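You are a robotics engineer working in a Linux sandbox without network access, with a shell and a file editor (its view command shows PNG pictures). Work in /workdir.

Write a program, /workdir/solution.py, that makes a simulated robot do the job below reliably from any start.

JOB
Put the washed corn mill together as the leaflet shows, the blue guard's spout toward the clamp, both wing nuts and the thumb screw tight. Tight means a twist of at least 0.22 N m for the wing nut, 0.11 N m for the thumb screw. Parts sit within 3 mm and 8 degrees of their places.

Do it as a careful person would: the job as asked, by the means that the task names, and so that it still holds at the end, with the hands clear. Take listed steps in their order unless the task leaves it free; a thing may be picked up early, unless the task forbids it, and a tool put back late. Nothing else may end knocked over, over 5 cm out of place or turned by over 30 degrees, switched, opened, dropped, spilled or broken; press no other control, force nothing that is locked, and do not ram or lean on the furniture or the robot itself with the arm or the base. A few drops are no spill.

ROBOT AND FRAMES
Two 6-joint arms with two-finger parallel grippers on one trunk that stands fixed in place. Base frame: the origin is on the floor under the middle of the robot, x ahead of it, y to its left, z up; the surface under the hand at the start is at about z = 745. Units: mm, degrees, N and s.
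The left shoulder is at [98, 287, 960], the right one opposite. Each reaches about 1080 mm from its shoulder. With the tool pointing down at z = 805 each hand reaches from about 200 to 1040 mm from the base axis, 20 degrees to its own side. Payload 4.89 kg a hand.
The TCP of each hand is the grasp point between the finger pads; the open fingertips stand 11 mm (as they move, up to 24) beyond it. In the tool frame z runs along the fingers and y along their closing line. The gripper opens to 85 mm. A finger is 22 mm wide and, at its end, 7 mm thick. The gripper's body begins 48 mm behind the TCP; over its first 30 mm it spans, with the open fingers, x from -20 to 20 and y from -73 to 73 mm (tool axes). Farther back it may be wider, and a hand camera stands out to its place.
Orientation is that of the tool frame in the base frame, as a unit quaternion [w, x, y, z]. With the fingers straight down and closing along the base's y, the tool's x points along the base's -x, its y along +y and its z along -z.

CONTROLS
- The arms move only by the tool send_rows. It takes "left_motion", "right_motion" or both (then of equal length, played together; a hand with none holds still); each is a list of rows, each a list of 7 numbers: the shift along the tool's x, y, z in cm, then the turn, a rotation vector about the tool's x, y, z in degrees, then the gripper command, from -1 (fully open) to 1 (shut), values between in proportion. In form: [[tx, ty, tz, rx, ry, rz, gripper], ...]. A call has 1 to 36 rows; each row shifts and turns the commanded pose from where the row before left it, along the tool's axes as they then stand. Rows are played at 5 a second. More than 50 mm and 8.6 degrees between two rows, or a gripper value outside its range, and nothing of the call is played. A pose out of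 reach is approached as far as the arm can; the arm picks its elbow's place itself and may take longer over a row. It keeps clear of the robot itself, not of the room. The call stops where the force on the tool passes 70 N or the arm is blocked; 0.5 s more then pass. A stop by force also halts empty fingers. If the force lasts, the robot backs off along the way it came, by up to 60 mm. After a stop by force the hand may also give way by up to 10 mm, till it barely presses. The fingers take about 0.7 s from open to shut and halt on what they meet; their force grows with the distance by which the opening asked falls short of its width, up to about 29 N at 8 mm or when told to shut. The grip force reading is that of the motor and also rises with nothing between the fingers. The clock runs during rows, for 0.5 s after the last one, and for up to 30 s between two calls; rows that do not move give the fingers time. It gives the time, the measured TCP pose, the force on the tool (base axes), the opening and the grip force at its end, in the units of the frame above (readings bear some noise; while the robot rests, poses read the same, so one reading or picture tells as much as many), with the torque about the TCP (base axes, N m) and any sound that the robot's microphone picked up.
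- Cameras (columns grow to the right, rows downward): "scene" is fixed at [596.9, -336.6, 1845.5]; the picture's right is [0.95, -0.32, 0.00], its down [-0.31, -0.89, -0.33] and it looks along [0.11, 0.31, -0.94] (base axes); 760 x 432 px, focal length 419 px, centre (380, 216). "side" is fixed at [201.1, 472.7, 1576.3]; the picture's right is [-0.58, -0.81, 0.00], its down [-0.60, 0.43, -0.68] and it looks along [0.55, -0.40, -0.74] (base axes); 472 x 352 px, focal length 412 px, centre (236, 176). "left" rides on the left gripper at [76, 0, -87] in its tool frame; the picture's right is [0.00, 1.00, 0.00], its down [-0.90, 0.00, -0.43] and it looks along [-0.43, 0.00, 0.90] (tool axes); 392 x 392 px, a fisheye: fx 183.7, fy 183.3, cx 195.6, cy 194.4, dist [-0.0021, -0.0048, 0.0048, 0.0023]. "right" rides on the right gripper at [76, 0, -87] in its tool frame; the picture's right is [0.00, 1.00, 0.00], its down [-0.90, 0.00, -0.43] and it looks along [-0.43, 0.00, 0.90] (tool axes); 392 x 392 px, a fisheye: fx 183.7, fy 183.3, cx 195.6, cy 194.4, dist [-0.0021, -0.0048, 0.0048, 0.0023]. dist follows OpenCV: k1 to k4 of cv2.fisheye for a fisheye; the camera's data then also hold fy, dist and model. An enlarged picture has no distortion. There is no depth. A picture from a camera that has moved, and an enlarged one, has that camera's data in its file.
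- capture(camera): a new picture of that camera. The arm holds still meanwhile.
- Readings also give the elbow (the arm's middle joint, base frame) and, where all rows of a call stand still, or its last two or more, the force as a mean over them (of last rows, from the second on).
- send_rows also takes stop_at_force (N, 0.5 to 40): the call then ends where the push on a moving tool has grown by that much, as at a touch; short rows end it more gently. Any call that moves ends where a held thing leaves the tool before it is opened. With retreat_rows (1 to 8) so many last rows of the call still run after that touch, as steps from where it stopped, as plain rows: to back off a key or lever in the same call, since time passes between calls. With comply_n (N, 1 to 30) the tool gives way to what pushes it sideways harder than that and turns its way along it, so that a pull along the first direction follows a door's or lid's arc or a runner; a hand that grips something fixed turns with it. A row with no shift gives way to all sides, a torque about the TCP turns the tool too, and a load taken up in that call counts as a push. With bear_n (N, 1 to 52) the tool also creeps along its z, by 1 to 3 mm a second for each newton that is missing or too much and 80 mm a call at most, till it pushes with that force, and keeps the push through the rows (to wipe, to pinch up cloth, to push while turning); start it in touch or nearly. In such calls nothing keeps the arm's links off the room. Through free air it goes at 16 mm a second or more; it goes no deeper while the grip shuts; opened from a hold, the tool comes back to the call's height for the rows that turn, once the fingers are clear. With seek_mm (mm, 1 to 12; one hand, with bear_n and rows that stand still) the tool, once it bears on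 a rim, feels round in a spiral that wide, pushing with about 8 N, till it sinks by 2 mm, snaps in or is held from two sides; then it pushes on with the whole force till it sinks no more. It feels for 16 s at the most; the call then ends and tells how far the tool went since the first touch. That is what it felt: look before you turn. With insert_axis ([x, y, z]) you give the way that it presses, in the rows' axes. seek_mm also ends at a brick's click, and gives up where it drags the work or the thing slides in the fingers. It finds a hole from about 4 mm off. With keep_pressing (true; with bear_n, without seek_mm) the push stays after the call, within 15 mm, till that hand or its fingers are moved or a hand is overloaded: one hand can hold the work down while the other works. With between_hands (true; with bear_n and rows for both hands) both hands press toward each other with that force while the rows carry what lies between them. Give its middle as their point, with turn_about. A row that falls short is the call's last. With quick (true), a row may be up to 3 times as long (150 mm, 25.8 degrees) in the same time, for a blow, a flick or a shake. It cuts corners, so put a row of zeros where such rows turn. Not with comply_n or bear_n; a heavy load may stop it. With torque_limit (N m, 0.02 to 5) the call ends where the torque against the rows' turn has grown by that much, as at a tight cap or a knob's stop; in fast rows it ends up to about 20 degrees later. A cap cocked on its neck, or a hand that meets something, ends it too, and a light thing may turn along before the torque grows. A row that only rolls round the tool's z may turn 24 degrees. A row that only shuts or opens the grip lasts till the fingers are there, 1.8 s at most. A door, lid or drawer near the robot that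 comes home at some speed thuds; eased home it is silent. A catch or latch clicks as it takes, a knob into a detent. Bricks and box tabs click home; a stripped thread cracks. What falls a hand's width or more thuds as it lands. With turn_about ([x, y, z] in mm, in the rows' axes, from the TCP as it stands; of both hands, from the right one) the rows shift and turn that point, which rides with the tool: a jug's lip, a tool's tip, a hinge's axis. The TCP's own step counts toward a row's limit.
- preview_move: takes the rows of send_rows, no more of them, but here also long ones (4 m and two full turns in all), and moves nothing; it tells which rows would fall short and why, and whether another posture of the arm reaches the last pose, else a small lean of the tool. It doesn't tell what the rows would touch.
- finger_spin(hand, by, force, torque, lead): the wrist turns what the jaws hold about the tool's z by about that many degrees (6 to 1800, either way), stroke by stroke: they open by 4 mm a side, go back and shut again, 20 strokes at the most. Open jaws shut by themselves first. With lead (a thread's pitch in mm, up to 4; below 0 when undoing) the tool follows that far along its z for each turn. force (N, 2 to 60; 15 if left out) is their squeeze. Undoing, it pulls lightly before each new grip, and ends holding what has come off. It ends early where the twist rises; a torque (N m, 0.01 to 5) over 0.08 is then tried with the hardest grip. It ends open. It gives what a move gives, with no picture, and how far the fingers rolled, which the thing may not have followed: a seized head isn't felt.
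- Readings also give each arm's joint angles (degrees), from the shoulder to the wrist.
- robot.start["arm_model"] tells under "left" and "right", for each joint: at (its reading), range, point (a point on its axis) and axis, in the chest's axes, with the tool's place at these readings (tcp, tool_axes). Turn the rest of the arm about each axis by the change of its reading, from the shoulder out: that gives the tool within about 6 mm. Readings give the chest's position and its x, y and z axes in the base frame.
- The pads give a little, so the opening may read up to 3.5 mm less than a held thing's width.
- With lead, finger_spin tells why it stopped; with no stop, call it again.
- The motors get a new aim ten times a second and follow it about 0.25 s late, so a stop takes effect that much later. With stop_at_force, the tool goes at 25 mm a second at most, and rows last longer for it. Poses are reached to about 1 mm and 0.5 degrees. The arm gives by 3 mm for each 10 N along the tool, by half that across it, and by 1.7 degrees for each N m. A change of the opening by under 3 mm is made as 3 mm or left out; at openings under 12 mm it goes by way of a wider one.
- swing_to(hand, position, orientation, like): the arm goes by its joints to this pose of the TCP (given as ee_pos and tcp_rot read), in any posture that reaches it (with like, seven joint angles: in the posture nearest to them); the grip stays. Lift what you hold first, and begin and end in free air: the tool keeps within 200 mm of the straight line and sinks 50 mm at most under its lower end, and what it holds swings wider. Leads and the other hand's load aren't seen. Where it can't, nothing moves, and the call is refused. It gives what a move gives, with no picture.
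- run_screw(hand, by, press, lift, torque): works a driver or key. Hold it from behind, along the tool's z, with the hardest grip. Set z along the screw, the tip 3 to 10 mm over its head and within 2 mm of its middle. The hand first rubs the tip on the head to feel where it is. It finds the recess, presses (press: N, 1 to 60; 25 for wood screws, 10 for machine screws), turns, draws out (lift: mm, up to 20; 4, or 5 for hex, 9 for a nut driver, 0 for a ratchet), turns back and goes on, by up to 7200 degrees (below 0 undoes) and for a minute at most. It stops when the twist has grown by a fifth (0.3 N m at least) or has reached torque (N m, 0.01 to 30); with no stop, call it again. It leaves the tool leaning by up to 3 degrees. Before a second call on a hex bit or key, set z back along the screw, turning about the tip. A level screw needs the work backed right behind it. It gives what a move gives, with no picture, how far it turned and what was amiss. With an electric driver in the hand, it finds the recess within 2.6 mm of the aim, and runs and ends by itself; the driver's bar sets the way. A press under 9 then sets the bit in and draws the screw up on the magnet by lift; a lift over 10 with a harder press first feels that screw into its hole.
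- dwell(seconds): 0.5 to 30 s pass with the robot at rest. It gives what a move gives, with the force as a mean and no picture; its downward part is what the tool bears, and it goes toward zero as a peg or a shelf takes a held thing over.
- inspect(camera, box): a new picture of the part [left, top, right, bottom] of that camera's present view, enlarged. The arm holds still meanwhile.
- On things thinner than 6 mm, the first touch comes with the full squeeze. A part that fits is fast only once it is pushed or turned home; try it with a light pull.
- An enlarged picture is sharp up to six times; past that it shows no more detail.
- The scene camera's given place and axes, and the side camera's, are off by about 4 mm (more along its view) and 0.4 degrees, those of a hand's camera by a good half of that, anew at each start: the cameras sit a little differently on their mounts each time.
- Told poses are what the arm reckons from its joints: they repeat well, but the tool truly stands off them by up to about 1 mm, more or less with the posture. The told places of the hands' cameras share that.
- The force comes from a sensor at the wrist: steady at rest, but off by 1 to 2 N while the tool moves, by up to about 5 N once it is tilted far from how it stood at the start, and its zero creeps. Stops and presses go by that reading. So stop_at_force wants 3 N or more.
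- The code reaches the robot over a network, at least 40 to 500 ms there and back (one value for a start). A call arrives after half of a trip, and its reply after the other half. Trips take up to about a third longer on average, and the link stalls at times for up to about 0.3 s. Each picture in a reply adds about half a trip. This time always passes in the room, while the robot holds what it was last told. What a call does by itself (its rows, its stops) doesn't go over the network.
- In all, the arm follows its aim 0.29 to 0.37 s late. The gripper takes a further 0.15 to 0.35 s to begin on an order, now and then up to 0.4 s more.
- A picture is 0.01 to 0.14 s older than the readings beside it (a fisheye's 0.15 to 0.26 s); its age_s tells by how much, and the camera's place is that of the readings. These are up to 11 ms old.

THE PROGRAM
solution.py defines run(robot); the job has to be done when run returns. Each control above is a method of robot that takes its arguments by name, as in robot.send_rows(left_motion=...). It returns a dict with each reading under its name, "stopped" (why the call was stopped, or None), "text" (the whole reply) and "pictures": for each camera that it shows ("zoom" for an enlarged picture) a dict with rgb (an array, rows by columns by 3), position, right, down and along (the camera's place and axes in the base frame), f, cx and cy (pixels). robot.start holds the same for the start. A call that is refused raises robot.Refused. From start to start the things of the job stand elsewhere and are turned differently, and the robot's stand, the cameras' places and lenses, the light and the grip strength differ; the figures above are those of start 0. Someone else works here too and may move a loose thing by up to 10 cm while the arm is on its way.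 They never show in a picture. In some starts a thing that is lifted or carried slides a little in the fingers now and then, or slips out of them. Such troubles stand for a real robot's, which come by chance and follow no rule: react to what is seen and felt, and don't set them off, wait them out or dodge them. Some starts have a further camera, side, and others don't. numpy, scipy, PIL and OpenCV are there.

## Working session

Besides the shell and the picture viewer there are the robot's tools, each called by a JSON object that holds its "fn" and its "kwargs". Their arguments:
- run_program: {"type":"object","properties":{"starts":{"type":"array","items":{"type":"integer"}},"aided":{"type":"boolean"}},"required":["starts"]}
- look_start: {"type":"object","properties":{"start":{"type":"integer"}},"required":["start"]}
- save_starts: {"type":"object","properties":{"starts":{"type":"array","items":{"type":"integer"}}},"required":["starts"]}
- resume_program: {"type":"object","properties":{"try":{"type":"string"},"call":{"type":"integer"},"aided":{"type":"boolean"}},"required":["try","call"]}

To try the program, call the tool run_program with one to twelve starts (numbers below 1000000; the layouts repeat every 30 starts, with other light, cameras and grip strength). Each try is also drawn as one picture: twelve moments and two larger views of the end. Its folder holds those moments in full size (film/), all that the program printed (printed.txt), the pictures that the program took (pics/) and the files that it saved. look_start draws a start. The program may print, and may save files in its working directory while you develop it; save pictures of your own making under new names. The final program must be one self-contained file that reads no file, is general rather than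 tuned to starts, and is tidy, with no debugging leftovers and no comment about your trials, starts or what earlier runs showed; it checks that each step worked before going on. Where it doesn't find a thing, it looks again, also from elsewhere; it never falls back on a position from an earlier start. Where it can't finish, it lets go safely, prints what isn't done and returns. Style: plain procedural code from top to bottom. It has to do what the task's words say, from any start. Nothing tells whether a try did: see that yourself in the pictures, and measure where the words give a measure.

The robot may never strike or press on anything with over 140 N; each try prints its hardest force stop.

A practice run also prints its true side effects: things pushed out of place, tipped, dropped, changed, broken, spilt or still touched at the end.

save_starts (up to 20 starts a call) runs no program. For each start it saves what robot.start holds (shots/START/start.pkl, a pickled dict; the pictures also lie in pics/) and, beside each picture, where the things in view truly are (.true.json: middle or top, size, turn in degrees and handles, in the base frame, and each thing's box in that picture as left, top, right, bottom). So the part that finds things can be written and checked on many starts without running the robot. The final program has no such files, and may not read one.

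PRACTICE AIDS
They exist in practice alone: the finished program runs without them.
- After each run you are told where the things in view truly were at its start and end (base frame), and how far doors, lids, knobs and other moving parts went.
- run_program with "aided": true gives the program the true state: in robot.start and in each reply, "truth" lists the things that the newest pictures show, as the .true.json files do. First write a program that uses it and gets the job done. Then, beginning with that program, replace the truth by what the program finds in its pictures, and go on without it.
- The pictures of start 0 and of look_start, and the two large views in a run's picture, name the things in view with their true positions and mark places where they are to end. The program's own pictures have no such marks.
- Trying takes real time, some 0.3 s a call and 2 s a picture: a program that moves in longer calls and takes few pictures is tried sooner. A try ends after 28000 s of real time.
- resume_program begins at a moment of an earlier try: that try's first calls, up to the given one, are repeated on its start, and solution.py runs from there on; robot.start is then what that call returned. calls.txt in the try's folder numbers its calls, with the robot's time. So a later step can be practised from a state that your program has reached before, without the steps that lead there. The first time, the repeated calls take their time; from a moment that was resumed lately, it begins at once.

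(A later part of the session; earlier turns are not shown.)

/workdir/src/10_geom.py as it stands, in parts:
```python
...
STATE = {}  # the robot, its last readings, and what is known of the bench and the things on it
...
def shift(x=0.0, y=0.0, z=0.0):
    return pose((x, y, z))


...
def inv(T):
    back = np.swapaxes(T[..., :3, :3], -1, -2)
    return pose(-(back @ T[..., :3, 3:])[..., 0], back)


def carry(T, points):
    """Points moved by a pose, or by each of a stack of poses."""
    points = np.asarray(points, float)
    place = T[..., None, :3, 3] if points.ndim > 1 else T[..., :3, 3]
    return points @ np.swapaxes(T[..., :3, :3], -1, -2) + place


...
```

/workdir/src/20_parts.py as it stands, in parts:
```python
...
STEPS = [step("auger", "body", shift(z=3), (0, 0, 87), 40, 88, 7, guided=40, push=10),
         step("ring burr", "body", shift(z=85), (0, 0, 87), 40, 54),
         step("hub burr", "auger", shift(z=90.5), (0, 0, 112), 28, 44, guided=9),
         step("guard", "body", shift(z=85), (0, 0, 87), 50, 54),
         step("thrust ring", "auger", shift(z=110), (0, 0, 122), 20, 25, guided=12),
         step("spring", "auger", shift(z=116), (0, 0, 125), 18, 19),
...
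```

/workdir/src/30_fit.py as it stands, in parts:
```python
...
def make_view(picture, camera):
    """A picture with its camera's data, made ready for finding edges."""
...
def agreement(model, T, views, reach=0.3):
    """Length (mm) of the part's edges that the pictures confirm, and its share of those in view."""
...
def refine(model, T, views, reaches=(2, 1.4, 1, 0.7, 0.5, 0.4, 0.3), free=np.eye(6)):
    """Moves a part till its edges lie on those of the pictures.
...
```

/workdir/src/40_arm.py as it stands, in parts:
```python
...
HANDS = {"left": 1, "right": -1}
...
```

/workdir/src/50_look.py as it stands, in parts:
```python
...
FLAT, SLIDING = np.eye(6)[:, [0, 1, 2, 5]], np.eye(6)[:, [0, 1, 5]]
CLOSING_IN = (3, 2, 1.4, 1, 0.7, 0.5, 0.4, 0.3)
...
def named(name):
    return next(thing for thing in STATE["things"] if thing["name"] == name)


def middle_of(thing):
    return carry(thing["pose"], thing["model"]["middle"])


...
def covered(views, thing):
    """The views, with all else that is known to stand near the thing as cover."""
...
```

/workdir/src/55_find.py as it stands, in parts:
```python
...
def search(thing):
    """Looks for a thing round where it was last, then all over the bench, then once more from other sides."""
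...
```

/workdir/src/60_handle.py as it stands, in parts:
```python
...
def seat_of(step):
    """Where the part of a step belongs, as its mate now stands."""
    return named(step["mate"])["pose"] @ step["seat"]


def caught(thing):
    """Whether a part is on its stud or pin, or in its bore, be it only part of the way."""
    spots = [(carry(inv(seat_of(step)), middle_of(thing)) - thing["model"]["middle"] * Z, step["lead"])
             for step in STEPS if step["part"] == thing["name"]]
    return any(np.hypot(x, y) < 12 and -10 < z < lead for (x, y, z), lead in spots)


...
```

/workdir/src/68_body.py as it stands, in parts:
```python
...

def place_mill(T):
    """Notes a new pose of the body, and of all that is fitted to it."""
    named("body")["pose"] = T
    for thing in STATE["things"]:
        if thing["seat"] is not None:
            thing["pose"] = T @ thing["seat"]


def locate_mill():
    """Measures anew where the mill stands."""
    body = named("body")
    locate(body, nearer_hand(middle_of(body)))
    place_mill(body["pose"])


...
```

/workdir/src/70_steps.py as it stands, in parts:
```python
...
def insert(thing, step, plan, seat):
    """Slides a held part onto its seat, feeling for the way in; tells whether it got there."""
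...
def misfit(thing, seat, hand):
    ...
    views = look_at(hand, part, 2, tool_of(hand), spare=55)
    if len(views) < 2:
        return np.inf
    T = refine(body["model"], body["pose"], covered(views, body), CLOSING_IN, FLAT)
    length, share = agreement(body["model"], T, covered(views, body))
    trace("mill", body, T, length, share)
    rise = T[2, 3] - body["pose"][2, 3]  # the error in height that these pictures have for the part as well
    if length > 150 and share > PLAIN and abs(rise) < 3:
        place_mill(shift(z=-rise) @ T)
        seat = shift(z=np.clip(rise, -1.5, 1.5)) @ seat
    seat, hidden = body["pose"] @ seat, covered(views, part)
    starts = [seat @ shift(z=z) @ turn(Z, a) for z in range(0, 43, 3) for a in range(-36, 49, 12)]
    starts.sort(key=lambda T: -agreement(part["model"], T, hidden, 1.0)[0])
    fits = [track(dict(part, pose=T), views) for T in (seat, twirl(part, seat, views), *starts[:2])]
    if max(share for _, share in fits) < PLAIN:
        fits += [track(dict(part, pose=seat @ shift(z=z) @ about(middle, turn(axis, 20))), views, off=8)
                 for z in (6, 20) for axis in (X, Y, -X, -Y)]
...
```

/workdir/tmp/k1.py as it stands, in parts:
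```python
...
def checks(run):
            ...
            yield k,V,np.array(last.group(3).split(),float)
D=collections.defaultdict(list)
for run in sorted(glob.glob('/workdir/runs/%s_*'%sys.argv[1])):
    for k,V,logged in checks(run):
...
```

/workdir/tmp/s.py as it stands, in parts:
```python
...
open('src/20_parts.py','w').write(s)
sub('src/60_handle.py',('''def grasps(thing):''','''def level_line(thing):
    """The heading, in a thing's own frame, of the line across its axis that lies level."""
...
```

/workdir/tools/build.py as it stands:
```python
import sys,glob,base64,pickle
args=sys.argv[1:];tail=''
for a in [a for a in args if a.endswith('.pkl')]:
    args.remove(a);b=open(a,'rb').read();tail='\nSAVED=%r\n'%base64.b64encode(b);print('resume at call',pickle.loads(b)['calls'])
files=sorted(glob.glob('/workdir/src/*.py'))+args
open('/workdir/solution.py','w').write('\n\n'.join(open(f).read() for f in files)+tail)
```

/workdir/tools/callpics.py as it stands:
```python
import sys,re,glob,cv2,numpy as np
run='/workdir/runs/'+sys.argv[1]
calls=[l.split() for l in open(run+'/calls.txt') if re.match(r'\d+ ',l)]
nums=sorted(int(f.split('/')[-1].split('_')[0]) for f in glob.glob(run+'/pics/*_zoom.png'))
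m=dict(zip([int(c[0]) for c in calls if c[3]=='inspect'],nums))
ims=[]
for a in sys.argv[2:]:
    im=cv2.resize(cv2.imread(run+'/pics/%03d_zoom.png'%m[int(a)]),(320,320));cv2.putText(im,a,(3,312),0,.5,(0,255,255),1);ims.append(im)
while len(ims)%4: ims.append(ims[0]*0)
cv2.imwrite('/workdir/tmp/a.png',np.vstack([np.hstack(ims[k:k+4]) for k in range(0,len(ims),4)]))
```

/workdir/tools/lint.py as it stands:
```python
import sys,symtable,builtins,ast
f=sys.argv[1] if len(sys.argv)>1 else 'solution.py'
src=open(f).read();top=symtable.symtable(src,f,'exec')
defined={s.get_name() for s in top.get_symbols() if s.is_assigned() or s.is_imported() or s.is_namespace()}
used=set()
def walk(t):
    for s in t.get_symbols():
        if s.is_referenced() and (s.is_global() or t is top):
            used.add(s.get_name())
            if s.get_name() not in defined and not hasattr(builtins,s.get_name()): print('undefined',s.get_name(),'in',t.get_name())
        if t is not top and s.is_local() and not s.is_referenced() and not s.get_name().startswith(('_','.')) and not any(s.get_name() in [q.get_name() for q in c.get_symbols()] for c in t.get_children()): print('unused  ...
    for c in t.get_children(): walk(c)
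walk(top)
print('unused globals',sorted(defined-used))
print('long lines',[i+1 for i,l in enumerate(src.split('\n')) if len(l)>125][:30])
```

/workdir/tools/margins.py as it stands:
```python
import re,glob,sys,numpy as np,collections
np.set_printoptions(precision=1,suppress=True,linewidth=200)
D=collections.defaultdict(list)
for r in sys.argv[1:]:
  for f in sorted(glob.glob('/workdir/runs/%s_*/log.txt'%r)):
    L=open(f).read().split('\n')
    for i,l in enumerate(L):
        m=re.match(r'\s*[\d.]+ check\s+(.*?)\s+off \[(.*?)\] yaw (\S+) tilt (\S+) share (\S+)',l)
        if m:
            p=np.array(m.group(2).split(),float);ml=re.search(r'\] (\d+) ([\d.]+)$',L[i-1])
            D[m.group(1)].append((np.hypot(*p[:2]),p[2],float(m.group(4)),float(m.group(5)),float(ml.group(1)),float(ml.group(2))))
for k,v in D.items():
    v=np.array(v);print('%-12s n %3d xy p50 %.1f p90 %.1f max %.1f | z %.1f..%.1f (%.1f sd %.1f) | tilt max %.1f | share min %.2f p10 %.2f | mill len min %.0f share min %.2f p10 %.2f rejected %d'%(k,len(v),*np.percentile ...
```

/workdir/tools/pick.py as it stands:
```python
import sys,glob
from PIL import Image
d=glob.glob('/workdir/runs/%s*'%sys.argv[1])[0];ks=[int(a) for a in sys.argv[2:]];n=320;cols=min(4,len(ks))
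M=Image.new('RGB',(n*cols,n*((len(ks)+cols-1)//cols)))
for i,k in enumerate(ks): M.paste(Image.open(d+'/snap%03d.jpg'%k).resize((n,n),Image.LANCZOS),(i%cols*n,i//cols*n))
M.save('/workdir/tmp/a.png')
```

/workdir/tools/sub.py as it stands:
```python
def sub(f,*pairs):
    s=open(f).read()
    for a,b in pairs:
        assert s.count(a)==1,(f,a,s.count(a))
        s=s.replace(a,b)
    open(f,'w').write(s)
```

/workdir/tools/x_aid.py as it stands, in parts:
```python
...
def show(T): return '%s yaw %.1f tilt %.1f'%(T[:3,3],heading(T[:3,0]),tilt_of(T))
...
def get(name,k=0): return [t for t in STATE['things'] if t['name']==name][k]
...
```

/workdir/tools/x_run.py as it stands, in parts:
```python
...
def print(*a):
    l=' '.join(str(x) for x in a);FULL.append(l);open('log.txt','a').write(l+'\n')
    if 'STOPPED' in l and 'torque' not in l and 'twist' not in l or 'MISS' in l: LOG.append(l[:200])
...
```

```bash
cd /workdir; ./py - <<'EOF'
import sys; sys.path.insert(0,'tools')
from sub import sub
sub('src/60_handle.py',
('''    spots = [(carry(inv(seat_of(step)), middle_of(thing)) - thing["model"]["middle"] * Z, step["lead"])
             for step in STEPS if step["part"] == thing["name"]]
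    return any(np.hypot(x, y) < 12 and -10 < z < lead for (x, y, z), lead in spots)
''','''    core = thing["model"]["middle"] * Z
    spots = [(carry(inv(seat_of(step)) @ thing["pose"], core) - core, step["lead"])
             for step in STEPS if step["part"] == thing["name"]]
    return any(np.hypot(x, y) < 10 and -10 < z < lead for (x, y, z), lead in spots)
'''))
EOF
cat > tmp/last.py <<'EOF'
real_misfit=misfit;COUNT={}
def misfit(thing,seat,hand):
    off=real_misfit(thing,seat,hand);n=COUNT[id(thing)]=COUNT.get(id(thing),0)+1
    print('MISFIT',thing['name'],n,'%.2f'%off,'caught',caught(thing))
    return 2 if n<=(3 if thing['name']=='hopper' else 1) else off
real_clear=stand_clear
def stand_clear():
    b=named('body');T=b['pose'].copy();print('SEARCH BODY',search(b),show(inv(T)@b['pose']));locate_mill();print('then',show(inv(T)@b['pose']))
    real_clear()
EOF
./py tools/build.py tools/x_aid.py tools/x_run.py tmp/last.py runs/048_start28/cp_13.pkl; ./py tools/lint.py | grep -v "unused local" | cut -c1-150
```

```text
resume at call 553
unused globals ['begin_aided', 'get', 'run', 'txt']
long lines [1060, 2088, 2091, 2093, 2095, 2099, 2105, 2108, 2110, 2116, 2118, 2124, 2132, 2145, 2163, 2174, 2202, 2212, 2215]
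```

{"fn": "resume_program", "kwargs": {"try": "048_start28", "call": 553}}

```text
start 28: the program ran to its end; ended at 1594 s after 340 calls; force stops 0; side effects: none; picture: runs/049_start28/film.png
truly, at the start (base frame, mm): mill body middle [836.0, 42.0, 826.0], turned -169.0 degrees; auger middle [847.0, -105.0, 769.0], turned -102.0 degrees; ring burr middle [785.0, 400.0, 758.0], turned -90.0 degrees; hub burr middle [785.0, 310.0, 763.0], turned -90.0 degrees; meal guard middle [795.0, 215.0, 765.0], turned 180.0 degrees; thrust ring middle [885.0, -365.0, 757.0], turned -111.0 degrees; mill spring middle [945.0, -257.0, 761.0], turned -16.0 degrees; thrust cup middle [847.0, -174.0, 760.0], turned -1.0 degrees; mill yoke middle [930.0, 320.0, 779.0], turned 0.0 degrees; spacer sleeve middle [693.0, 437.0, 769.0], turned 76.0 degrees; fibre washer middle [705.0, 280.0, 766.0], turned -90.0 degrees; spacer sleeve middle [730.0, 418.0, 769.0], turned 122.0 degrees; fibre washer middle [705.0, 220.0, 766.0], turned -90.0 degrees; mill hopper middle [730.0, -229.0, 796.0], turned 90.0 degrees; wing nut middle [844.0, 382.0, 764.0], turned -111.0 degrees; wing nut middle [871.0, 272.0, 764.0], turned -22.0 degrees
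truly, at the end (base frame, mm): mill body middle [836.0, 42.0, 826.0], turned -169.0 degrees; auger middle [789.0, 33.0, 824.0], turned 7.0 degrees; ring burr middle [789.0, 33.0, 843.0], turned -109.0 degrees; hub burr middle [789.0, 33.0, 857.0], turned -86.0 degrees; meal guard middle [799.0, 34.0, 850.0], turned -169.0 degrees; thrust ring middle [790.0, 33.0, 870.0], turned -87.0 degrees; mill spring middle [789.0, 32.0, 880.0], turned -1.0 degrees; thrust cup middle [789.0, 33.0, 893.0], turned 21.0 degrees; mill yoke middle [790.0, 34.0, 894.0], turned 11.0 degrees; spacer sleeve middle [804.0, -43.0, 854.0], turned 38.0 degrees; fibre washer middle [774.0, 110.0, 881.0], turned -107.0 degrees; spacer sleeve middle [774.0, 110.0, 854.0], turned 90.0 degrees; fibre washer middle [804.0, -43.0, 881.0], turned -112.0 degrees; mill hopper middle [710.0, 17.0, 807.0], turned 7.0 degrees; wing nut middle [804.0, -43.0, 893.0], turned 138.0 degrees; wing nut middle [774.0, 110.0, 893.0], turned -41.0 degrees
fitted 16 picks [0, 1, 1, 1, 1, 1, 1, 1, 1, 1, 1, 1, 1, 1, 1, 1, 1] t 1593.6 calls 893 cpu 83 wall 1212 in calls {'send_rows': 545, 'inspect': 32}
```

```bash
cd /workdir; grep -v "stroke\|torque grew" runs/049_start28/log.txt | cut -c1-140
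```

```text
 931.3 locate  wing nut [871.13 272.28 753.33] yaw 158.0 tilt 0.0 moved [ 1.02  1.3  -1.5 ] [0.  0.  1.2] share 0.62 2 snap 1
 931.3 plan    wing nut left pick [871.12 272.24 779.69] yaw 157.9 tilt 180.0 place [775.45 108.64 917.17] yaw 160.8 tilt 179.9 wide 39 39 c
 935.9 centre  wing nut  moved [ 0.31 -0.8   0.13] [0. 0. 0.] share 0.66 1 snap 3
   940.2 shut off [0.32 0.15 1.92] want 17.0 [871.2, 271.7, 777.9] F [0.0, 0.7, 0.9] M [-0.14, -0.02, -0.01] open 17.9 | 
 940.2 held    [-0.13  0.2  -0.  ] [-0.1   0.04  1.  ] shown [ 1.43  0.05 -1.89] [0.15 0.91 0.1 ] 0.80
 944.7 slid    [ 0.62 -0.13 -0.64] [-0.02 -2.31  0.01] 0.70 True
 946.9 centre  body  moved [-0.95  0.05 -0.19] [0. 0. 0.] share 0.75 1 snap 6
   951.3 probe 0 height 0.2 [775.3, 108.5, 914.5] F [-0.7, 1.3, 4.0] M [-0.1, 0.02, -0.03] open 17.9 | 
 960.2 mill    [-1.54  0.6  -0.07] [0.  0.  0.1] 874 0.51
 960.2 check   wing nut  off [-0.37 -0.31 -0.49] yaw 0.3 tilt 0.1 share 0.67 2 snap 7
MISFIT wing nut 1 0.18 caught True
 969.1 locate  body [788.81  31.73 752.24] yaw -169.2 tilt 0.0 moved [ 0.06 -0.86 -1.87] [ 0.   0.1 -0.1] share 0.47 2 snap 9
 974.4 mill    [0.11 0.21 0.76] [0.  0.  0.1] 829 0.50
 974.4 check   wing nut  off [-0.57 -0.01 -0.89] yaw 0.6 tilt 0.0 share 0.59 2 snap 11
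MISFIT wing nut 2 0.32 caught True
 981.7 centre  wing nut  moved [ 0.45 -0.5   0.13] [0. 0. 0.] share 0.69 1 snap 13
1121.3 tight   12 13 [ 0.   -0.04  0.14  0.1   0.1   0.06  0.04  0.03  0.   -0.07  0.14  0.17  0.2   0.18  0.26  0.28  0.27  0.35  0.36] -0.
1129.9 mill    [-0.03  0.6   0.56] [0.  0.  0.6] 608 0.53
1129.9 check   wing nut  off [-0.22 -0.59  0.43] yaw 29.5 tilt 0.0 share 0.62 2 snap 14
MISFIT wing nut 3 0.18 caught True
1129.9 FITTED 13 wing nut
CHECKPOINT 14 call 670 t 1135.8
1147.0 locate  thumb screw [ 784.6  -315.83  767.51] yaw 69.5 tilt 103.3 moved [-0.48  0.32 -0.14] [1.5 0.2 1.2] share 0.64 2 snap 16
1147.0 plan    thumb screw right pick [ 822.96 -330.36  780.24] yaw 159.7 tilt 166.7 place [766.72  34.04 945.5 ] yaw -19.7 tilt 90.0 wide 5
1150.6 centre  thumb screw  moved [-0.09 -0.07 -0.  ] [0. 0. 0.] share 0.64 1 snap 18
   1155.2 shut off [ 0.26 -0.38 -0.01] want 31.2 [822.5, -330.7, 780.3] F [0.1, -0.6, 3.7] M [0.02, 0.09, 0.05] open 31.9 | 
1155.2 held    [-0.18  0.42  0.  ] [ 2.05 -0.03  1.51] shown [ 0.88  0.   -1.46] [-0.6   0.47 -0.44] 0.64
1162.5 centre  yoke  moved [-0.7   1.53  1.38] [0. 0. 0.] share 0.70 1 snap 20
   1168.2 probe 0 height 9.9 [767.0, 34.0, 956.2] F [2.4, -3.3, 3.7] M [-0.04, 0.26, 0.41] open 31.9 | 
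   1173.4 probe 1 height 10.4 [766.5, 34.5, 956.8] F [2.2, -3.3, 4.2] M [-0.04, 0.21, 0.41] open 31.9 | 
   1178.4 probe 2 height 11.6 [763.5, 35.2, 958.2] F [0.8, -3.1, 2.9] M [0.01, 0.32, 0.45] open 31.9 | 
   1183.5 probe 3 height 9.5 [767.3, 33.7, 955.9] F [2.1, -1.0, 1.9] M [0.02, 0.32, 0.35] open 31.9 | 
   1188.6 probe 4 height 10.1 [766.5, 35.2, 956.5] F [1.8, -4.6, 2.7] M [-0.08, 0.17, 0.32] open 31.9 | 
   1194.1 probe 5 height 8.8 [767.9, 34.8, 955.4] F [0.0, -2.8, 1.8] M [-0.03, 0.31, 0.33] open 31.9 | 
   1198.9 probe 6 height 11.3 [763.1, 35.3, 957.7] F [0.2, -2.3, 3.1] M [-0.02, 0.33, 0.36] open 31.9 | 
   1203.7 probe 7 height 11.5 [765.0, 33.1, 958.1] F [0.4, -2.7, 3.0] M [-0.03, 0.34, 0.39] open 31.9 | 
   1208.5 probe 8 height 11.6 [764.8, 36.1, 958.0] F [0.6, -2.4, 2.6] M [-0.02, 0.26, 0.37] open 31.9 | 
   1213.7 probe 9 height 11.3 [770.5, 34.2, 957.8] F [0.3, -2.3, 2.8] M [-0.02, 0.34, 0.29] open 31.9 | 
   1218.4 probe 10 height 11.4 [761.5, 34.9, 957.9] F [0.9, -2.5, 2.8] M [0.0, 0.25, 0.38] open 31.9 | 
   1224.2 probe 11 height 0.7 [768.2, 33.8, 947.2] F [0.9, 0.6, 2.8] M [0.08, 0.29, 0.38] open 31.9 | 
1234.2 mill    [1.08 0.08 1.83] [ 0.   0.  -0.2] 1079 0.60
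1234.2 check   thumb screw  off [ 0.38 -0.27  0.64] yaw 1.5 tilt 0.0 share 0.63 2 snap 21
MISFIT thumb screw 1 0.23 caught True
1250.7 locate  body [788.45  32.65 753.92] yaw -168.9 tilt 0.0 moved [-1.04 -0.35  0.42] [ 0.   0.  -0.2] share 0.48 2 snap 23
1263.2 mill    [1.4  0.29 1.46] [0.  0.  0.3] 1075 0.60
1263.2 check   thumb screw  off [ 0.39 -0.39 -0.14] yaw 1.0 tilt 0.0 share 0.64 2 snap 25
MISFIT thumb screw 2 0.16 caught True
1279.2 centre  thumb screw  moved [-0.58  0.79  0.14] [0. 0. 0.] share 0.66 1 snap 27
1404.3 tight   11 11 [ 0.   -0.14  0.14  0.18  0.18] -0.005
1413.2 mill    [-1.25 -0.99 -0.98] [ 0.   0.  -0.7] 719 0.49
1413.2 check   thumb screw  off [ 0.83 -1.    0.1 ] yaw 2.6 tilt 0.0 share 0.52 2 snap 28
MISFIT thumb screw 3 0.37 caught True
1413.2 FITTED 14 thumb screw
CHECKPOINT 15 call 817 t 1419.2
1432.6 locate  hopper [ 730.59 -181.94  797.43] yaw -0.1 tilt 91.3 moved [-0.12  0.03 -0.41] [ 0.1 -2.4 -0.2] share 0.65 2 snap 30
1432.6 plan    hopper right pick [ 730.85 -219.01  808.57] yaw -90.0 tilt 178.7 place [720.81  16.39 819.83] yaw -169.3 tilt 164.1 wide 58 5
1439.2 centre  hopper  moved [-0.13  0.17  0.03] [0. 0. 0.] share 0.70 1 snap 32
   1443.4 shut off [ 0.06  0.01 -0.3 ] want 35.8 [730.7, -218.9, 808.9] F [0.5, 0.1, 1.4] M [-0.03, 0.12, 0.04] open 36.4 | 
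1443.4 held    [-0.5  0.2 -0. ] [-2.1   0.    0.04] shown [ 0.12 -0.01 -0.24] [ 0.1  0.1 -0. ] 0.78
1451.3 centre  body  moved [2.11 0.58 1.09] [0.  0.  0.5] share 0.50 1 snap 34
   1459.7 probe 0 height -0.2 [722.1, 19.6, 821.6] F [0.3, -0.6, 0.2] M [0.05, 0.09, 0.01] open 36.4 | 
1480.3 mill    [1.54 1.   1.01] [0.  0.  0.4] 997 0.62
1480.3 check   hopper  off [-0.01  1.05  0.51] yaw 3.3 tilt 4.0 share 0.80 2 snap 35
MISFIT hopper 1 0.53 caught True
1496.4 locate  body [788.41  32.44 753.85] yaw -169.0 tilt 0.0 moved [-1.71 -0.6  -0.07] [ 0.   0.  -0.1] share 0.48 2 snap 37
1508.3 mill    [1.48 0.75 0.91] [0.  0.  0.1] 994 0.63
1508.3 check   hopper  off [0.34 1.1  0.58] yaw -11.4 tilt 3.9 share 0.82 2 snap 39
MISFIT hopper 2 0.52 caught True
1531.5 mill    [ 0.25 -0.14  1.19] [0. 0. 0.] 1017 0.63
1531.5 check   hopper  off [-0.15  1.07  0.5 ] yaw -26.0 tilt 4.1 share 0.82 2 snap 41
MISFIT hopper 3 0.55 caught True
1547.3 locate  body [788.75  32.83 754.13] yaw -168.9 tilt 0.0 moved [-1.41 -0.18  0.28] [ 0.   0.  -0.1] share 0.48 2 snap 43
1560.0 mill    [1.46 0.51 0.2 ] [0.  0.  0.1] 991 0.62
1560.0 check   hopper  off [0.02 1.33 0.81] yaw -1.2 tilt 4.0 share 0.81 2 snap 45
MISFIT hopper 4 0.54 caught True
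1560.0 FITTED 15 hopper
SEARCH BODY True [ 1.69  0.2  -0.1 ] yaw -0.0 tilt 0.0
1588.5 locate  body [788.35  32.42 753.66] yaw -169.0 tilt 0.0 moved [-0.25 -0.44 -0.37] [ 0.   0.  -0.2] share 0.51 2 snap 47
then [ 2.02  0.44 -0.47] yaw -0.2 tilt 0.0
```

```bash
cd /workdir; ./py - <<'EOF'
import sys; sys.path.insert(0,'tools')
from sub import sub
sub('src/68_body.py',
('''    """Notes a new pose of the body, and of all that is fitted to it."""
    named("body")["pose"] = T
''','''    """Notes a new pose of the body on the mat, and of all that is fitted to it."""
    T = named("body")["pose"] = shift(z=STATE["bench"][2, 3] - T[2, 3]) @ T
'''))
sub('src/70_steps.py',("place_mill(shift(z=-rise) @ T)","place_mill(T)"))
EOF
./py tools/odd.py 048 | cut -c1-150
```

```text
== 048_start28
  14 1157.1 probe 1 height 0.7 [768.0, 34.1, 947.9] F [2.6, -4.9, 3.4] M [-0.01, 0.34, 0.33] open 31.9 |
  tight 12/13:0.4 12/13:0.42 11/11:0.21
== 048_start51
  01 call 162 STOPPED stopped in row 2 (left hand): the held thing left the tool; the commanded pose is now the measured one
  02 call 227 STOPPED stopped in row 4 (right hand): the held thing left the tool; the commanded pose is now the measured one
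  05 555.4 slid [-2.24 0.22 3.31] [-0. -1.75 0. ] 0.73 True
  14 1334.2 slid [0.07 0.04 3.14] [-0.02 -2.91 0.01] 0.69 True
  14 1344.6 probe 1 height 11.0 [690.8, -121.6, 965.1] F [-0.3, -4.1, 0.8] M [0.36, 0.0, 0.52] open 31.9 |
  14 1349.7 probe 2 height 11.3 [687.6, -121.7, 965.2] F [0.0, -4.5, 1.1] M [0.38, -0.09, 0.58] open 31.9 |
  14 1354.6 probe 3 height 11.5 [689.7, -123.5, 965.5] F [0.0, -4.6, 1.2] M [0.41, -0.02, 0.59] open 31.9 |
  14 1359.7 probe 4 height 11.3 [690.3, -120.0, 965.2] F [-0.2, -4.1, 0.7] M [0.35, -0.04, 0.53] open 31.9 |
  14 1365.8 probe 5 height 2.4 [692.4, -121.7, 956.4] F [-0.3, -3.5, -0.9] M [0.31, 0.06, 0.47] open 31.9 |
  tight 12/13:0.37 12/13:0.42 11/11:0.21
== 048_start53
  00 288.1 locate auger [830.25 -213.82 768.37] yaw 29.3 tilt 89.9 moved [-1.37 2.15 -0.31] [-6.6 11.4 -0.4] share 0.43 2 snap 10
  02 call 215 STOPPED stopped in row 2 (left hand): the held thing left the tool; the commanded pose is now the measured one
  03 call 260 STOPPED stopped in row 2 (left hand): the held thing left the tool; the commanded pose is now the measured one
  04 call 305 STOPPED stopped in row 2 (right hand): the held thing left the tool; the commanded pose is now the measured one
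  05 626.6 centre spring moved [0.42 -0.88 0.17] [0. 0. 0.] share 0.11 1 snap 63
  05 645.0 centre spring moved [-0.35 -0.99 0.2 ] [0. 0. 0.] share 0.19 1 snap 66
  10 891.2 probe 1 height 5.0 [761.3, -89.3, 904.6] F [-0.2, 0.2, 1.0] M [-0.02, 0.01, -0.01] open 22.0 |
  14 1376.3 locate thumb screw [932.29 -334.88 772.75] yaw 48.5 tilt 103.1 moved [1.13 -1.73 3.82] [-11.3 9.4 21.4] share 0.15 2 snap 142
  14 1458.8 slid [2.66 0. -0.03] [-0.02 -0.14 -0.03] 0.70 True
  tight 12/13:0.4 12/13:0.39 12/11:0.19
== 048_start54
  11 833.3 slid [-1.82 0.04 2.57] [-0.01 -4.01 0.03] 0.82 True
  11 848.0 probe 1 height 6.5 [801.7, -25.6, 908.4] F [-0.3, -0.7, 0.6] M [0.15, -0.03, 0.03] open 20.4 |
  tight 12/13:0.4 12/13:0.4 11/11:0.2
== 048_start56
  10 709.6 slid [-0.94 -0.24 2.8 ] [-0.05 -11.68 -0.02] 0.52 True
  10 724.5 probe 1 height 6.1 [677.3, -178.9, 910.4] F [0.4, -1.0, -0.2] M [0.13, 0.06, -0.02] open 21.7 |
  tight 12/13:0.41 12/13:0.4 12/11:0.2
== 048_start58
  00 265.9 centre auger moved [1.23 0.17 0.05] [0. 0. 0.] share 0.03 1 snap 3
  00 277.9 locate auger [780.39 -84.03 760.66] yaw 69.1 tilt 85.2 moved [-3.64 0.46 -2.81] [58.1 -20. -2.6] share 0.04 2 snap 4
  01 382.3 slid [-0.25 -0.01 6.5 ] [0.1 -1.61 -0.11] 0.62 True
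  01 411.6 probe 1 height -0.9 [790.0, 33.9, 866.5] F [1.4, -2.2, 4.0] M [-0.06, 0.05, 0.02] open 47.2 |
  01 421.9 check ring burr off [-0.39 0.33 0.07] yaw 0.3 tilt 0.1 share 0.42 2 snap 19
  02 call 194 STOPPED stopped in row 5 (left hand): the held thing left the tool; the commanded pose is now the measured one
  03 call 240 STOPPED stopped in row 2 (left hand): the held thing left the tool; the commanded pose is now the measured one
  04 call 284 STOPPED stopped in row 2 (right hand): the held thing left the tool; the commanded pose is now the measured one
  05 call 329 STOPPED stopped in row 2 (right hand): the held thing left the tool; the commanded pose is now the measured one
  08 912.6 slid [0.58 0.2 2.71] [-0.03 -0.2 0. ] 0.86 True
  08 921.3 probe 1 height 20.6 [773.2, 110.3, 897.1] F [2.7, 1.0, 1.0] M [0.05, 0.01, 0.04] open 16.4 |
  09 call 463 STOPPED stopped in row 2 (left hand): the held thing left the tool; the commanded pose is now the measured one
  tight 12/13:0.42 12/13:0.4 11/11:0.2
```

```bash
cd /workdir; cat > tmp/k3.py <<'EOF'
src=open('/workdir/tmp/k1.py').read()
exec(src[:src.index("D=collections")])
OUT=[]
def trace(tag,*a):
    if tag=='check': OUT.append((a[3],a[4]))
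for run in sorted(glob.glob('/workdir/runs/%s_*'%sys.argv[1])):
    row=[]
    for k,V,logged in checks(run):
        if k>5: break
        body=named('body');best=None
        for h in HANDS:
            vs=[dict(make_view(j,h),load=None,carried=np.zeros((0,3))) for j in V];cv=covered(vs,body)
            a=agreement(body['model'],refine(body['model'],body['pose'],cv,CLOSING_IN,FLAT),cv)
            if best is None or a[0]>best[0]: best=(a[0],vs,h)
        look_at=lambda *a,**k: best[1]
        st=STEPS[k+1];th=named(st['part']);seat=inv(body['pose'])@seat_of(st)
        misfit(th,seat,best[2]);sh,off=OUT[-1]
        row.append('%s %.2f (z %.0f xy %.0f)'%(st['part'][:6],sh,off[2,3],np.hypot(*off[:2,3])))
    print(run[-7:],' | '.join(row),flush=True)
EOF
for r in 045 048; do timeout 560 ./py tmp/k3.py $r > tmp/k3_$r.txt & done; wait; cat tmp/k3_04*.txt; ./py tools/pick.py 048_start58 19 20 13 14
```

```text
start37 ring b 0.14 (z -3 xy 7) | hub bu 0.38 (z -9 xy 1) | guard 0.30 (z -13 xy 0) | thrust 0.44 (z -8 xy 1) | spring 0.27 (z -1 xy 4) | cup 0.53 (z -12 xy 4)
start38 ring b 0.15 (z 17 xy 5) | hub bu 0.31 (z -11 xy 2) | guard 0.26 (z -13 xy 3) | thrust 0.53 (z -6 xy 2) | spring 0.31 (z -9 xy 8) | cup 0.60 (z -14 xy 3)
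start41 ring b 0.18 (z 17 xy 14) | hub bu 0.33 (z -7 xy 1) | guard 0.27 (z -11 xy 2) | thrust 0.45 (z -9 xy 2) | spring 0.34 (z -12 xy 8) | cup 0.54 (z -14 xy 2)
start45 ring b 0.14 (z 17 xy 4) | hub bu 0.31 (z -4 xy 0) | guard 0.24 (z -8 xy 1) | thrust 0.49 (z -7 xy 0) | spring 0.30 (z 13 xy 12) | cup 0.50 (z -16 xy 3)
start47 ring b 0.18 (z 9 xy 14) | hub bu 0.39 (z -8 xy 0) | guard 0.28 (z 1 xy 7) | thrust 0.48 (z -8 xy 1) | spring 0.30 (z 25 xy 15) | cup 0.51 (z -16 xy 1)
start49 ring b 0.14 (z 14 xy 5) | hub bu 0.29 (z -4 xy 1) | guard 0.24 (z -9 xy 1) | thrust 0.45 (z -8 xy 1) | spring 0.29 (z -1 xy 3) | cup 0.48 (z -16 xy 3)
start28 ring b 0.13 (z 18 xy 13) | hub bu 0.31 (z -11 xy 2) | guard 0.28 (z -12 xy 6) | thrust 0.51 (z -8 xy 0) | spring 0.30 (z 10 xy 11) | cup 0.55 (z -16 xy 4)
start51 ring b 0.16 (z 26 xy 6) | hub bu 0.34 (z -6 xy 1) | guard 0.23 (z -11 xy 2) | thrust 0.43 (z -8 xy 1) | spring 0.32 (z 25 xy 12) | cup 0.58 (z -17 xy 2)
start53 ring b 0.16 (z 1 xy 6) | hub bu 0.32 (z -9 xy 0) | guard 0.26 (z -3 xy 5) | thrust 0.51 (z -9 xy 2) | spring 0.26 (z 11 xy 12) | cup 0.50 (z -14 xy 2)
start54 ring b 0.13 (z 20 xy 11) | hub bu 0.34 (z -8 xy 1) | guard 0.28 (z -9 xy 3) | thrust 0.49 (z -10 xy 2) | spring 0.28 (z 17 xy 8) | cup 0.58 (z -12 xy 1)
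start56 ring b 0.14 (z 12 xy 14) | hub bu 0.33 (z -11 xy 3) | guard 0.30 (z -9 xy 2) | thrust 0.50 (z -6 xy 3) | spring 0.31 (z -4 xy 12) | cup 0.60 (z -19 xy 2)
start58 ring b 0.14 (z 17 xy 8) | hub bu 0.32 (z -10 xy 1) | guard 0.24 (z -9 xy 1) | thrust 0.39 (z 4 xy 3) | spring 0.28 (z 3 xy 3) | cup 0.64 (z -15 xy 3)
```

View /workdir/tmp/a.png

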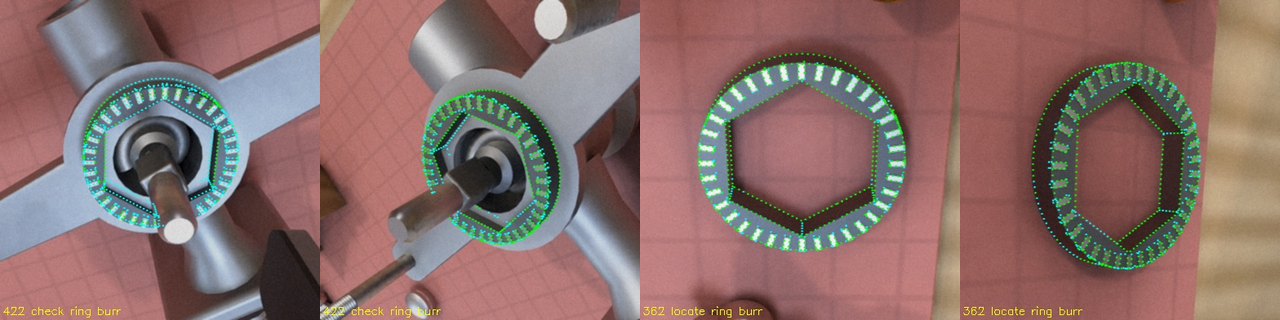

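```bash
cd /workdir; ls; wc -l src/*; cat src/70_steps.py
```

```text
pics
py
runs
shots
solution.py
src
start0
tmp
tools
   177 src/10_geom.py
   175 src/20_parts.py
   197 src/30_fit.py
   273 src/40_arm.py
   231 src/50_look.py
   233 src/55_find.py
   129 src/60_handle.py
   268 src/65_move.py
   108 src/68_body.py
   139 src/70_steps.py
    80 src/75_threads.py
    50 src/80_run.py
  2060 total
# ---------------------------------------------------------------- fitting a part

# Tries for a part that lands on a rim: mm along the line of sight, across it, and round the part's edge.
PROBES = [(0, 0, 0), (-1.5, 0, 0), (1.5, 0, 0), (0, 0, 1.5), (0, 0, -1.5), (-0.5, 1.4, 0), (-0.5, -1.4, 0), (-3, 0, 0),
          (3, 0, 0), (1, 1.4, 0), (1, -1.4, 0), (0, 0, 4), (0, 0, -4), (-4.5, 0, 0), (4.5, 0, 0), (-2.5, 1.4, 0),
          (-2.5, -1.4, 0), (3, 1.4, 0), (3, -1.4, 0), (0, 2.8, 0), (0, -2.8, 0), (-6, 0, 0), (6, 0, 0)]
PLAIN = 0.42  # the share of its edges that shows a part among those of the mill


def pivoted(thing, grip):
    """Whether a held thing has turned much in the fingers since it had this grip."""
    return angle(thing["grip"][:3, :3].T, grip[:3, :3].T)[2 * (thing["fold"] == 24):].max() > 8


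def bring(thing, step):
    """Brings a part to just before its seat; gives the plan, or None."""
    def onward(part, hands):
        fits = dict(thing, fold=24) if thing["name"] in THREADS else thing
        way = (step["lead"] - step["drop"] + 12) * seat_of(step)[:3, 2]
        return plan_move(part, alike(fits, seat_of(step) @ shift(z=step["drop"])), 0, way, hands)

    for _ in range(3):
        plan = fetch(thing, onward)
        grip, plan["variant"] = thing["grip"], inv(seat_of(step) @ shift(z=step["drop"])) @ plan["goal"]
        if not travel(plan["hand"], seat_of(step) @ shift(z=step["lead"] + 12) @ plan["variant"] @ inv(grip)):
            return None
        if in_hand(thing) and not pivoted(thing, grip):
            return plan
    return None


def insert(thing, step, plan, seat):
    """Slides a held part onto its seat, feeling for the way in; tells whether it got there."""
    hand, grip, clear = plan["hand"], thing["grip"], shift(z=step["lead"] + 3)
    along = unit(carry(inv(seat), (tool_of(hand) @ STATE["lens"][hand])[:3, 3]) * [1, 1, 0])
    keyed, enough = thing["fold"] < 24 and thing["name"] not in THREADS, max(step["drop"] + 3, step["guided"])
    for k, (ahead, aside, around) in enumerate(p for p in PROBES if keyed or not p[2]):
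        if k % 4 == 1 and (not in_hand(thing) or pivoted(thing, grip)):
            return False
        place = seat @ pose(ahead * along + aside * np.cross(Z, along))
        hold = turn(Z, np.degrees(around / thing["model"]["radius"])) @ plan["variant"] @ inv(thing["grip"])
        if not glide(hand, place @ clear @ hold):
            return False
        trim(hand)
        glide(hand, place @ shift(z=step["drop"] or -1.5) @ hold, 1.6, stop_at_force=step["push"])
        height = carry(inv(seat) @ thing["pose"] @ inv(plan["variant"]), (0, 0, 0))[2]
        trace("probe", hand, k, height)
        if not thing["hand"] or height < enough:
            return bool(thing["hand"])
        enough = max(enough, height - 0.7 * step["lead"])  # that far below the rim, it is in
        glide(hand, pose((step["lead"] + 3 - height) * seat[:3, 2]) @ STATE["aim"][hand], 10)
    return False


def misfit(thing, seat, hand):
    """Looks how a part has come to lie; gives how far that is off its seat, as a multiple of what is allowed."""
    body, middle = named("body"), thing["model"]["middle"]
    thing.update(pose=body["pose"] @ seat, seat=None)
    part = patch(thing, (0, 0, 112), 28) if thing["name"] == "auger" else dict(thing, pieces=[thing])
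    views = look_at(hand, part, 2, tool_of(hand), spare=55)
    if len(views) < 2:
        return np.inf
    T = refine(body["model"], body["pose"], covered(views, body), CLOSING_IN, FLAT)
    length, share = agreement(body["model"], T, covered(views, body))
    trace("mill", body, T, length, share)
    rise = T[2, 3] - body["pose"][2, 3]  # the error in height that these pictures have for the part as well
    if length > 150 and share > PLAIN and abs(rise) < 3:
        place_mill(T)
        seat = shift(z=np.clip(rise, -1.5, 1.5)) @ seat
    seat, hidden = body["pose"] @ seat, covered(views, part)
    starts = [seat @ shift(z=z) @ turn(Z, a) for z in range(0, 43, 3) for a in range(-36, 49, 12)]
    starts.sort(key=lambda T: -agreement(part["model"], T, hidden, 1.0)[0])
    fits = [track(dict(part, pose=T), views) for T in (seat, twirl(part, seat, views), *starts[:2])]
    if max(share for _, share in fits) < PLAIN:
        fits += [track(dict(part, pose=seat @ shift(z=z) @ about(middle, turn(axis, 20))), views, off=8)
                 for z in (6, 20) for axis in (X, Y, -X, -Y)]
    T, share = max(fits, key=lambda result: result[1])
    trace("check", part, views, T, share, inv(seat) @ T)
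    if share < PLAIN:
        return np.inf
    thing["pose"], off = T, inv(seat) @ T
    turned = heading(off[:3, 0]) if thing["fold"] == 1 else 0
    return max(abs(off[2, 3]) / 2.8, np.linalg.norm(off[:2, 3]) / 3.5, tilt_of(off) / 7.5, abs(turned) / 5)


def seated(thing, seat, hand):
    """Tells whether a part is on its seat, a pose in the body's frame."""
    body, off = named("body"), misfit(thing, seat, hand)
    if off > 1:
        locate_mill()  # it may be the mill that has moved
        off = misfit(thing, seat, hand)
    if off == np.inf:
        search(thing)
    elif off <= 1:
        thing["seat"] = seat @ turn(Z, heading((inv(body["pose"] @ seat) @ thing["pose"])[:3, 0]))
        place_mill(body["pose"])
    return off <= 1


def press_hopper(hand):
    """Pushes the hopper's rim with the sides of the fingers till its shoulder meets the socket."""
    body = named("body")["pose"]
    poses = body @ shift(150, 0, 50) @ turn(Z, [0, 180]) @ DOWN @ shift(z=-finger_tip(70))
    before = poses[np.argmax(slack(hand, poses))]
    set_fingers(hand, 70)
    if travel(hand, shift(z=60) @ before):
        if glide(hand, before, 5, stop_at_force=6):
            glide(hand, pose(-12.5 * body[:3, 0]) @ before, 0.8, stop_at_force=13)
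            glide(hand, before, 2)
        glide(hand, shift(z=60) @ STATE["aim"][hand])


def fit(thing, step):
    """Puts a part on its seat, and makes sure that it is there."""
    blind = False
    for _ in range(6):
        plan = bring(thing, step)
        mate = patch(named(step["mate"]), step["focus"], step["radius"])
        aimed_well = plan is not None and (sight(plan["hand"], mate, step["radius"] > 25) or blind)
        if aimed_well and thing["hand"] and insert(thing, step, plan, mate["pose"] @ step["seat"]):
            let_go(plan["hand"], plan["wide_there"])
            if thing["name"] == "hopper":
                press_hopper(plan["hand"])
        elif thing["hand"]:
            set_down(thing)
            locate_mill()
            blind = plan is not None and not aimed_well
            continue
        elif np.linalg.norm((middle_of(thing) - seat_of(step)[:3, 3])[:2]) > 70:
            continue
        seat = inv(named("body")["pose"]) @ seat_of(step) @ (UPRIGHT if plan is None else plan["variant"])
        hand = nearer_hand(middle_of(thing)) if plan is None else plan["hand"]
        if seated(thing, seat, hand):
            return
        if thing["name"] == "hopper" and caught(thing):
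            press_hopper(hand)
            if seated(thing, seat, hand):
                return
    raise RuntimeError(f"the {thing['name']} would not go on")
```

```bash
cd /workdir; cat tools/final.py; cat tmp/last.py
```

```text
# builds the final solution.py: src without the trace statements
import ast,glob,re
src='\n\n'.join(open(f).read() for f in sorted(glob.glob('/workdir/src/*.py')))
drop=set()
for n in ast.walk(ast.parse(src)):
    if isinstance(n,ast.Expr) and isinstance(n.value,ast.Call) and getattr(n.value.func,'id','')=='trace': drop|=set(range(n.lineno,n.end_lineno+1))
out='\n'.join(l for i,l in enumerate(src.split('\n'),1) if i not in drop)
out=re.sub(r'\n{4,}','\n\n\n',out).rstrip('\n')+'\n'
ast.parse(out);open('/workdir/solution.py','w').write(out);print(len(out.split('\n')),'lines')
real_misfit=misfit;COUNT={}
def misfit(thing,seat,hand):
    off=real_misfit(thing,seat,hand);n=COUNT[id(thing)]=COUNT.get(id(thing),0)+1
    print('MISFIT',thing['name'],n,'%.2f'%off,'caught',caught(thing))
    return 2 if n<=(3 if thing['name']=='hopper' else 1) else off
real_clear=stand_clear
def stand_clear():
    b=named('body');T=b['pose'].copy();print('SEARCH BODY',search(b),show(inv(T)@b['pose']));locate_mill();print('then',show(inv(T)@b['pose']))
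    real_clear()
```

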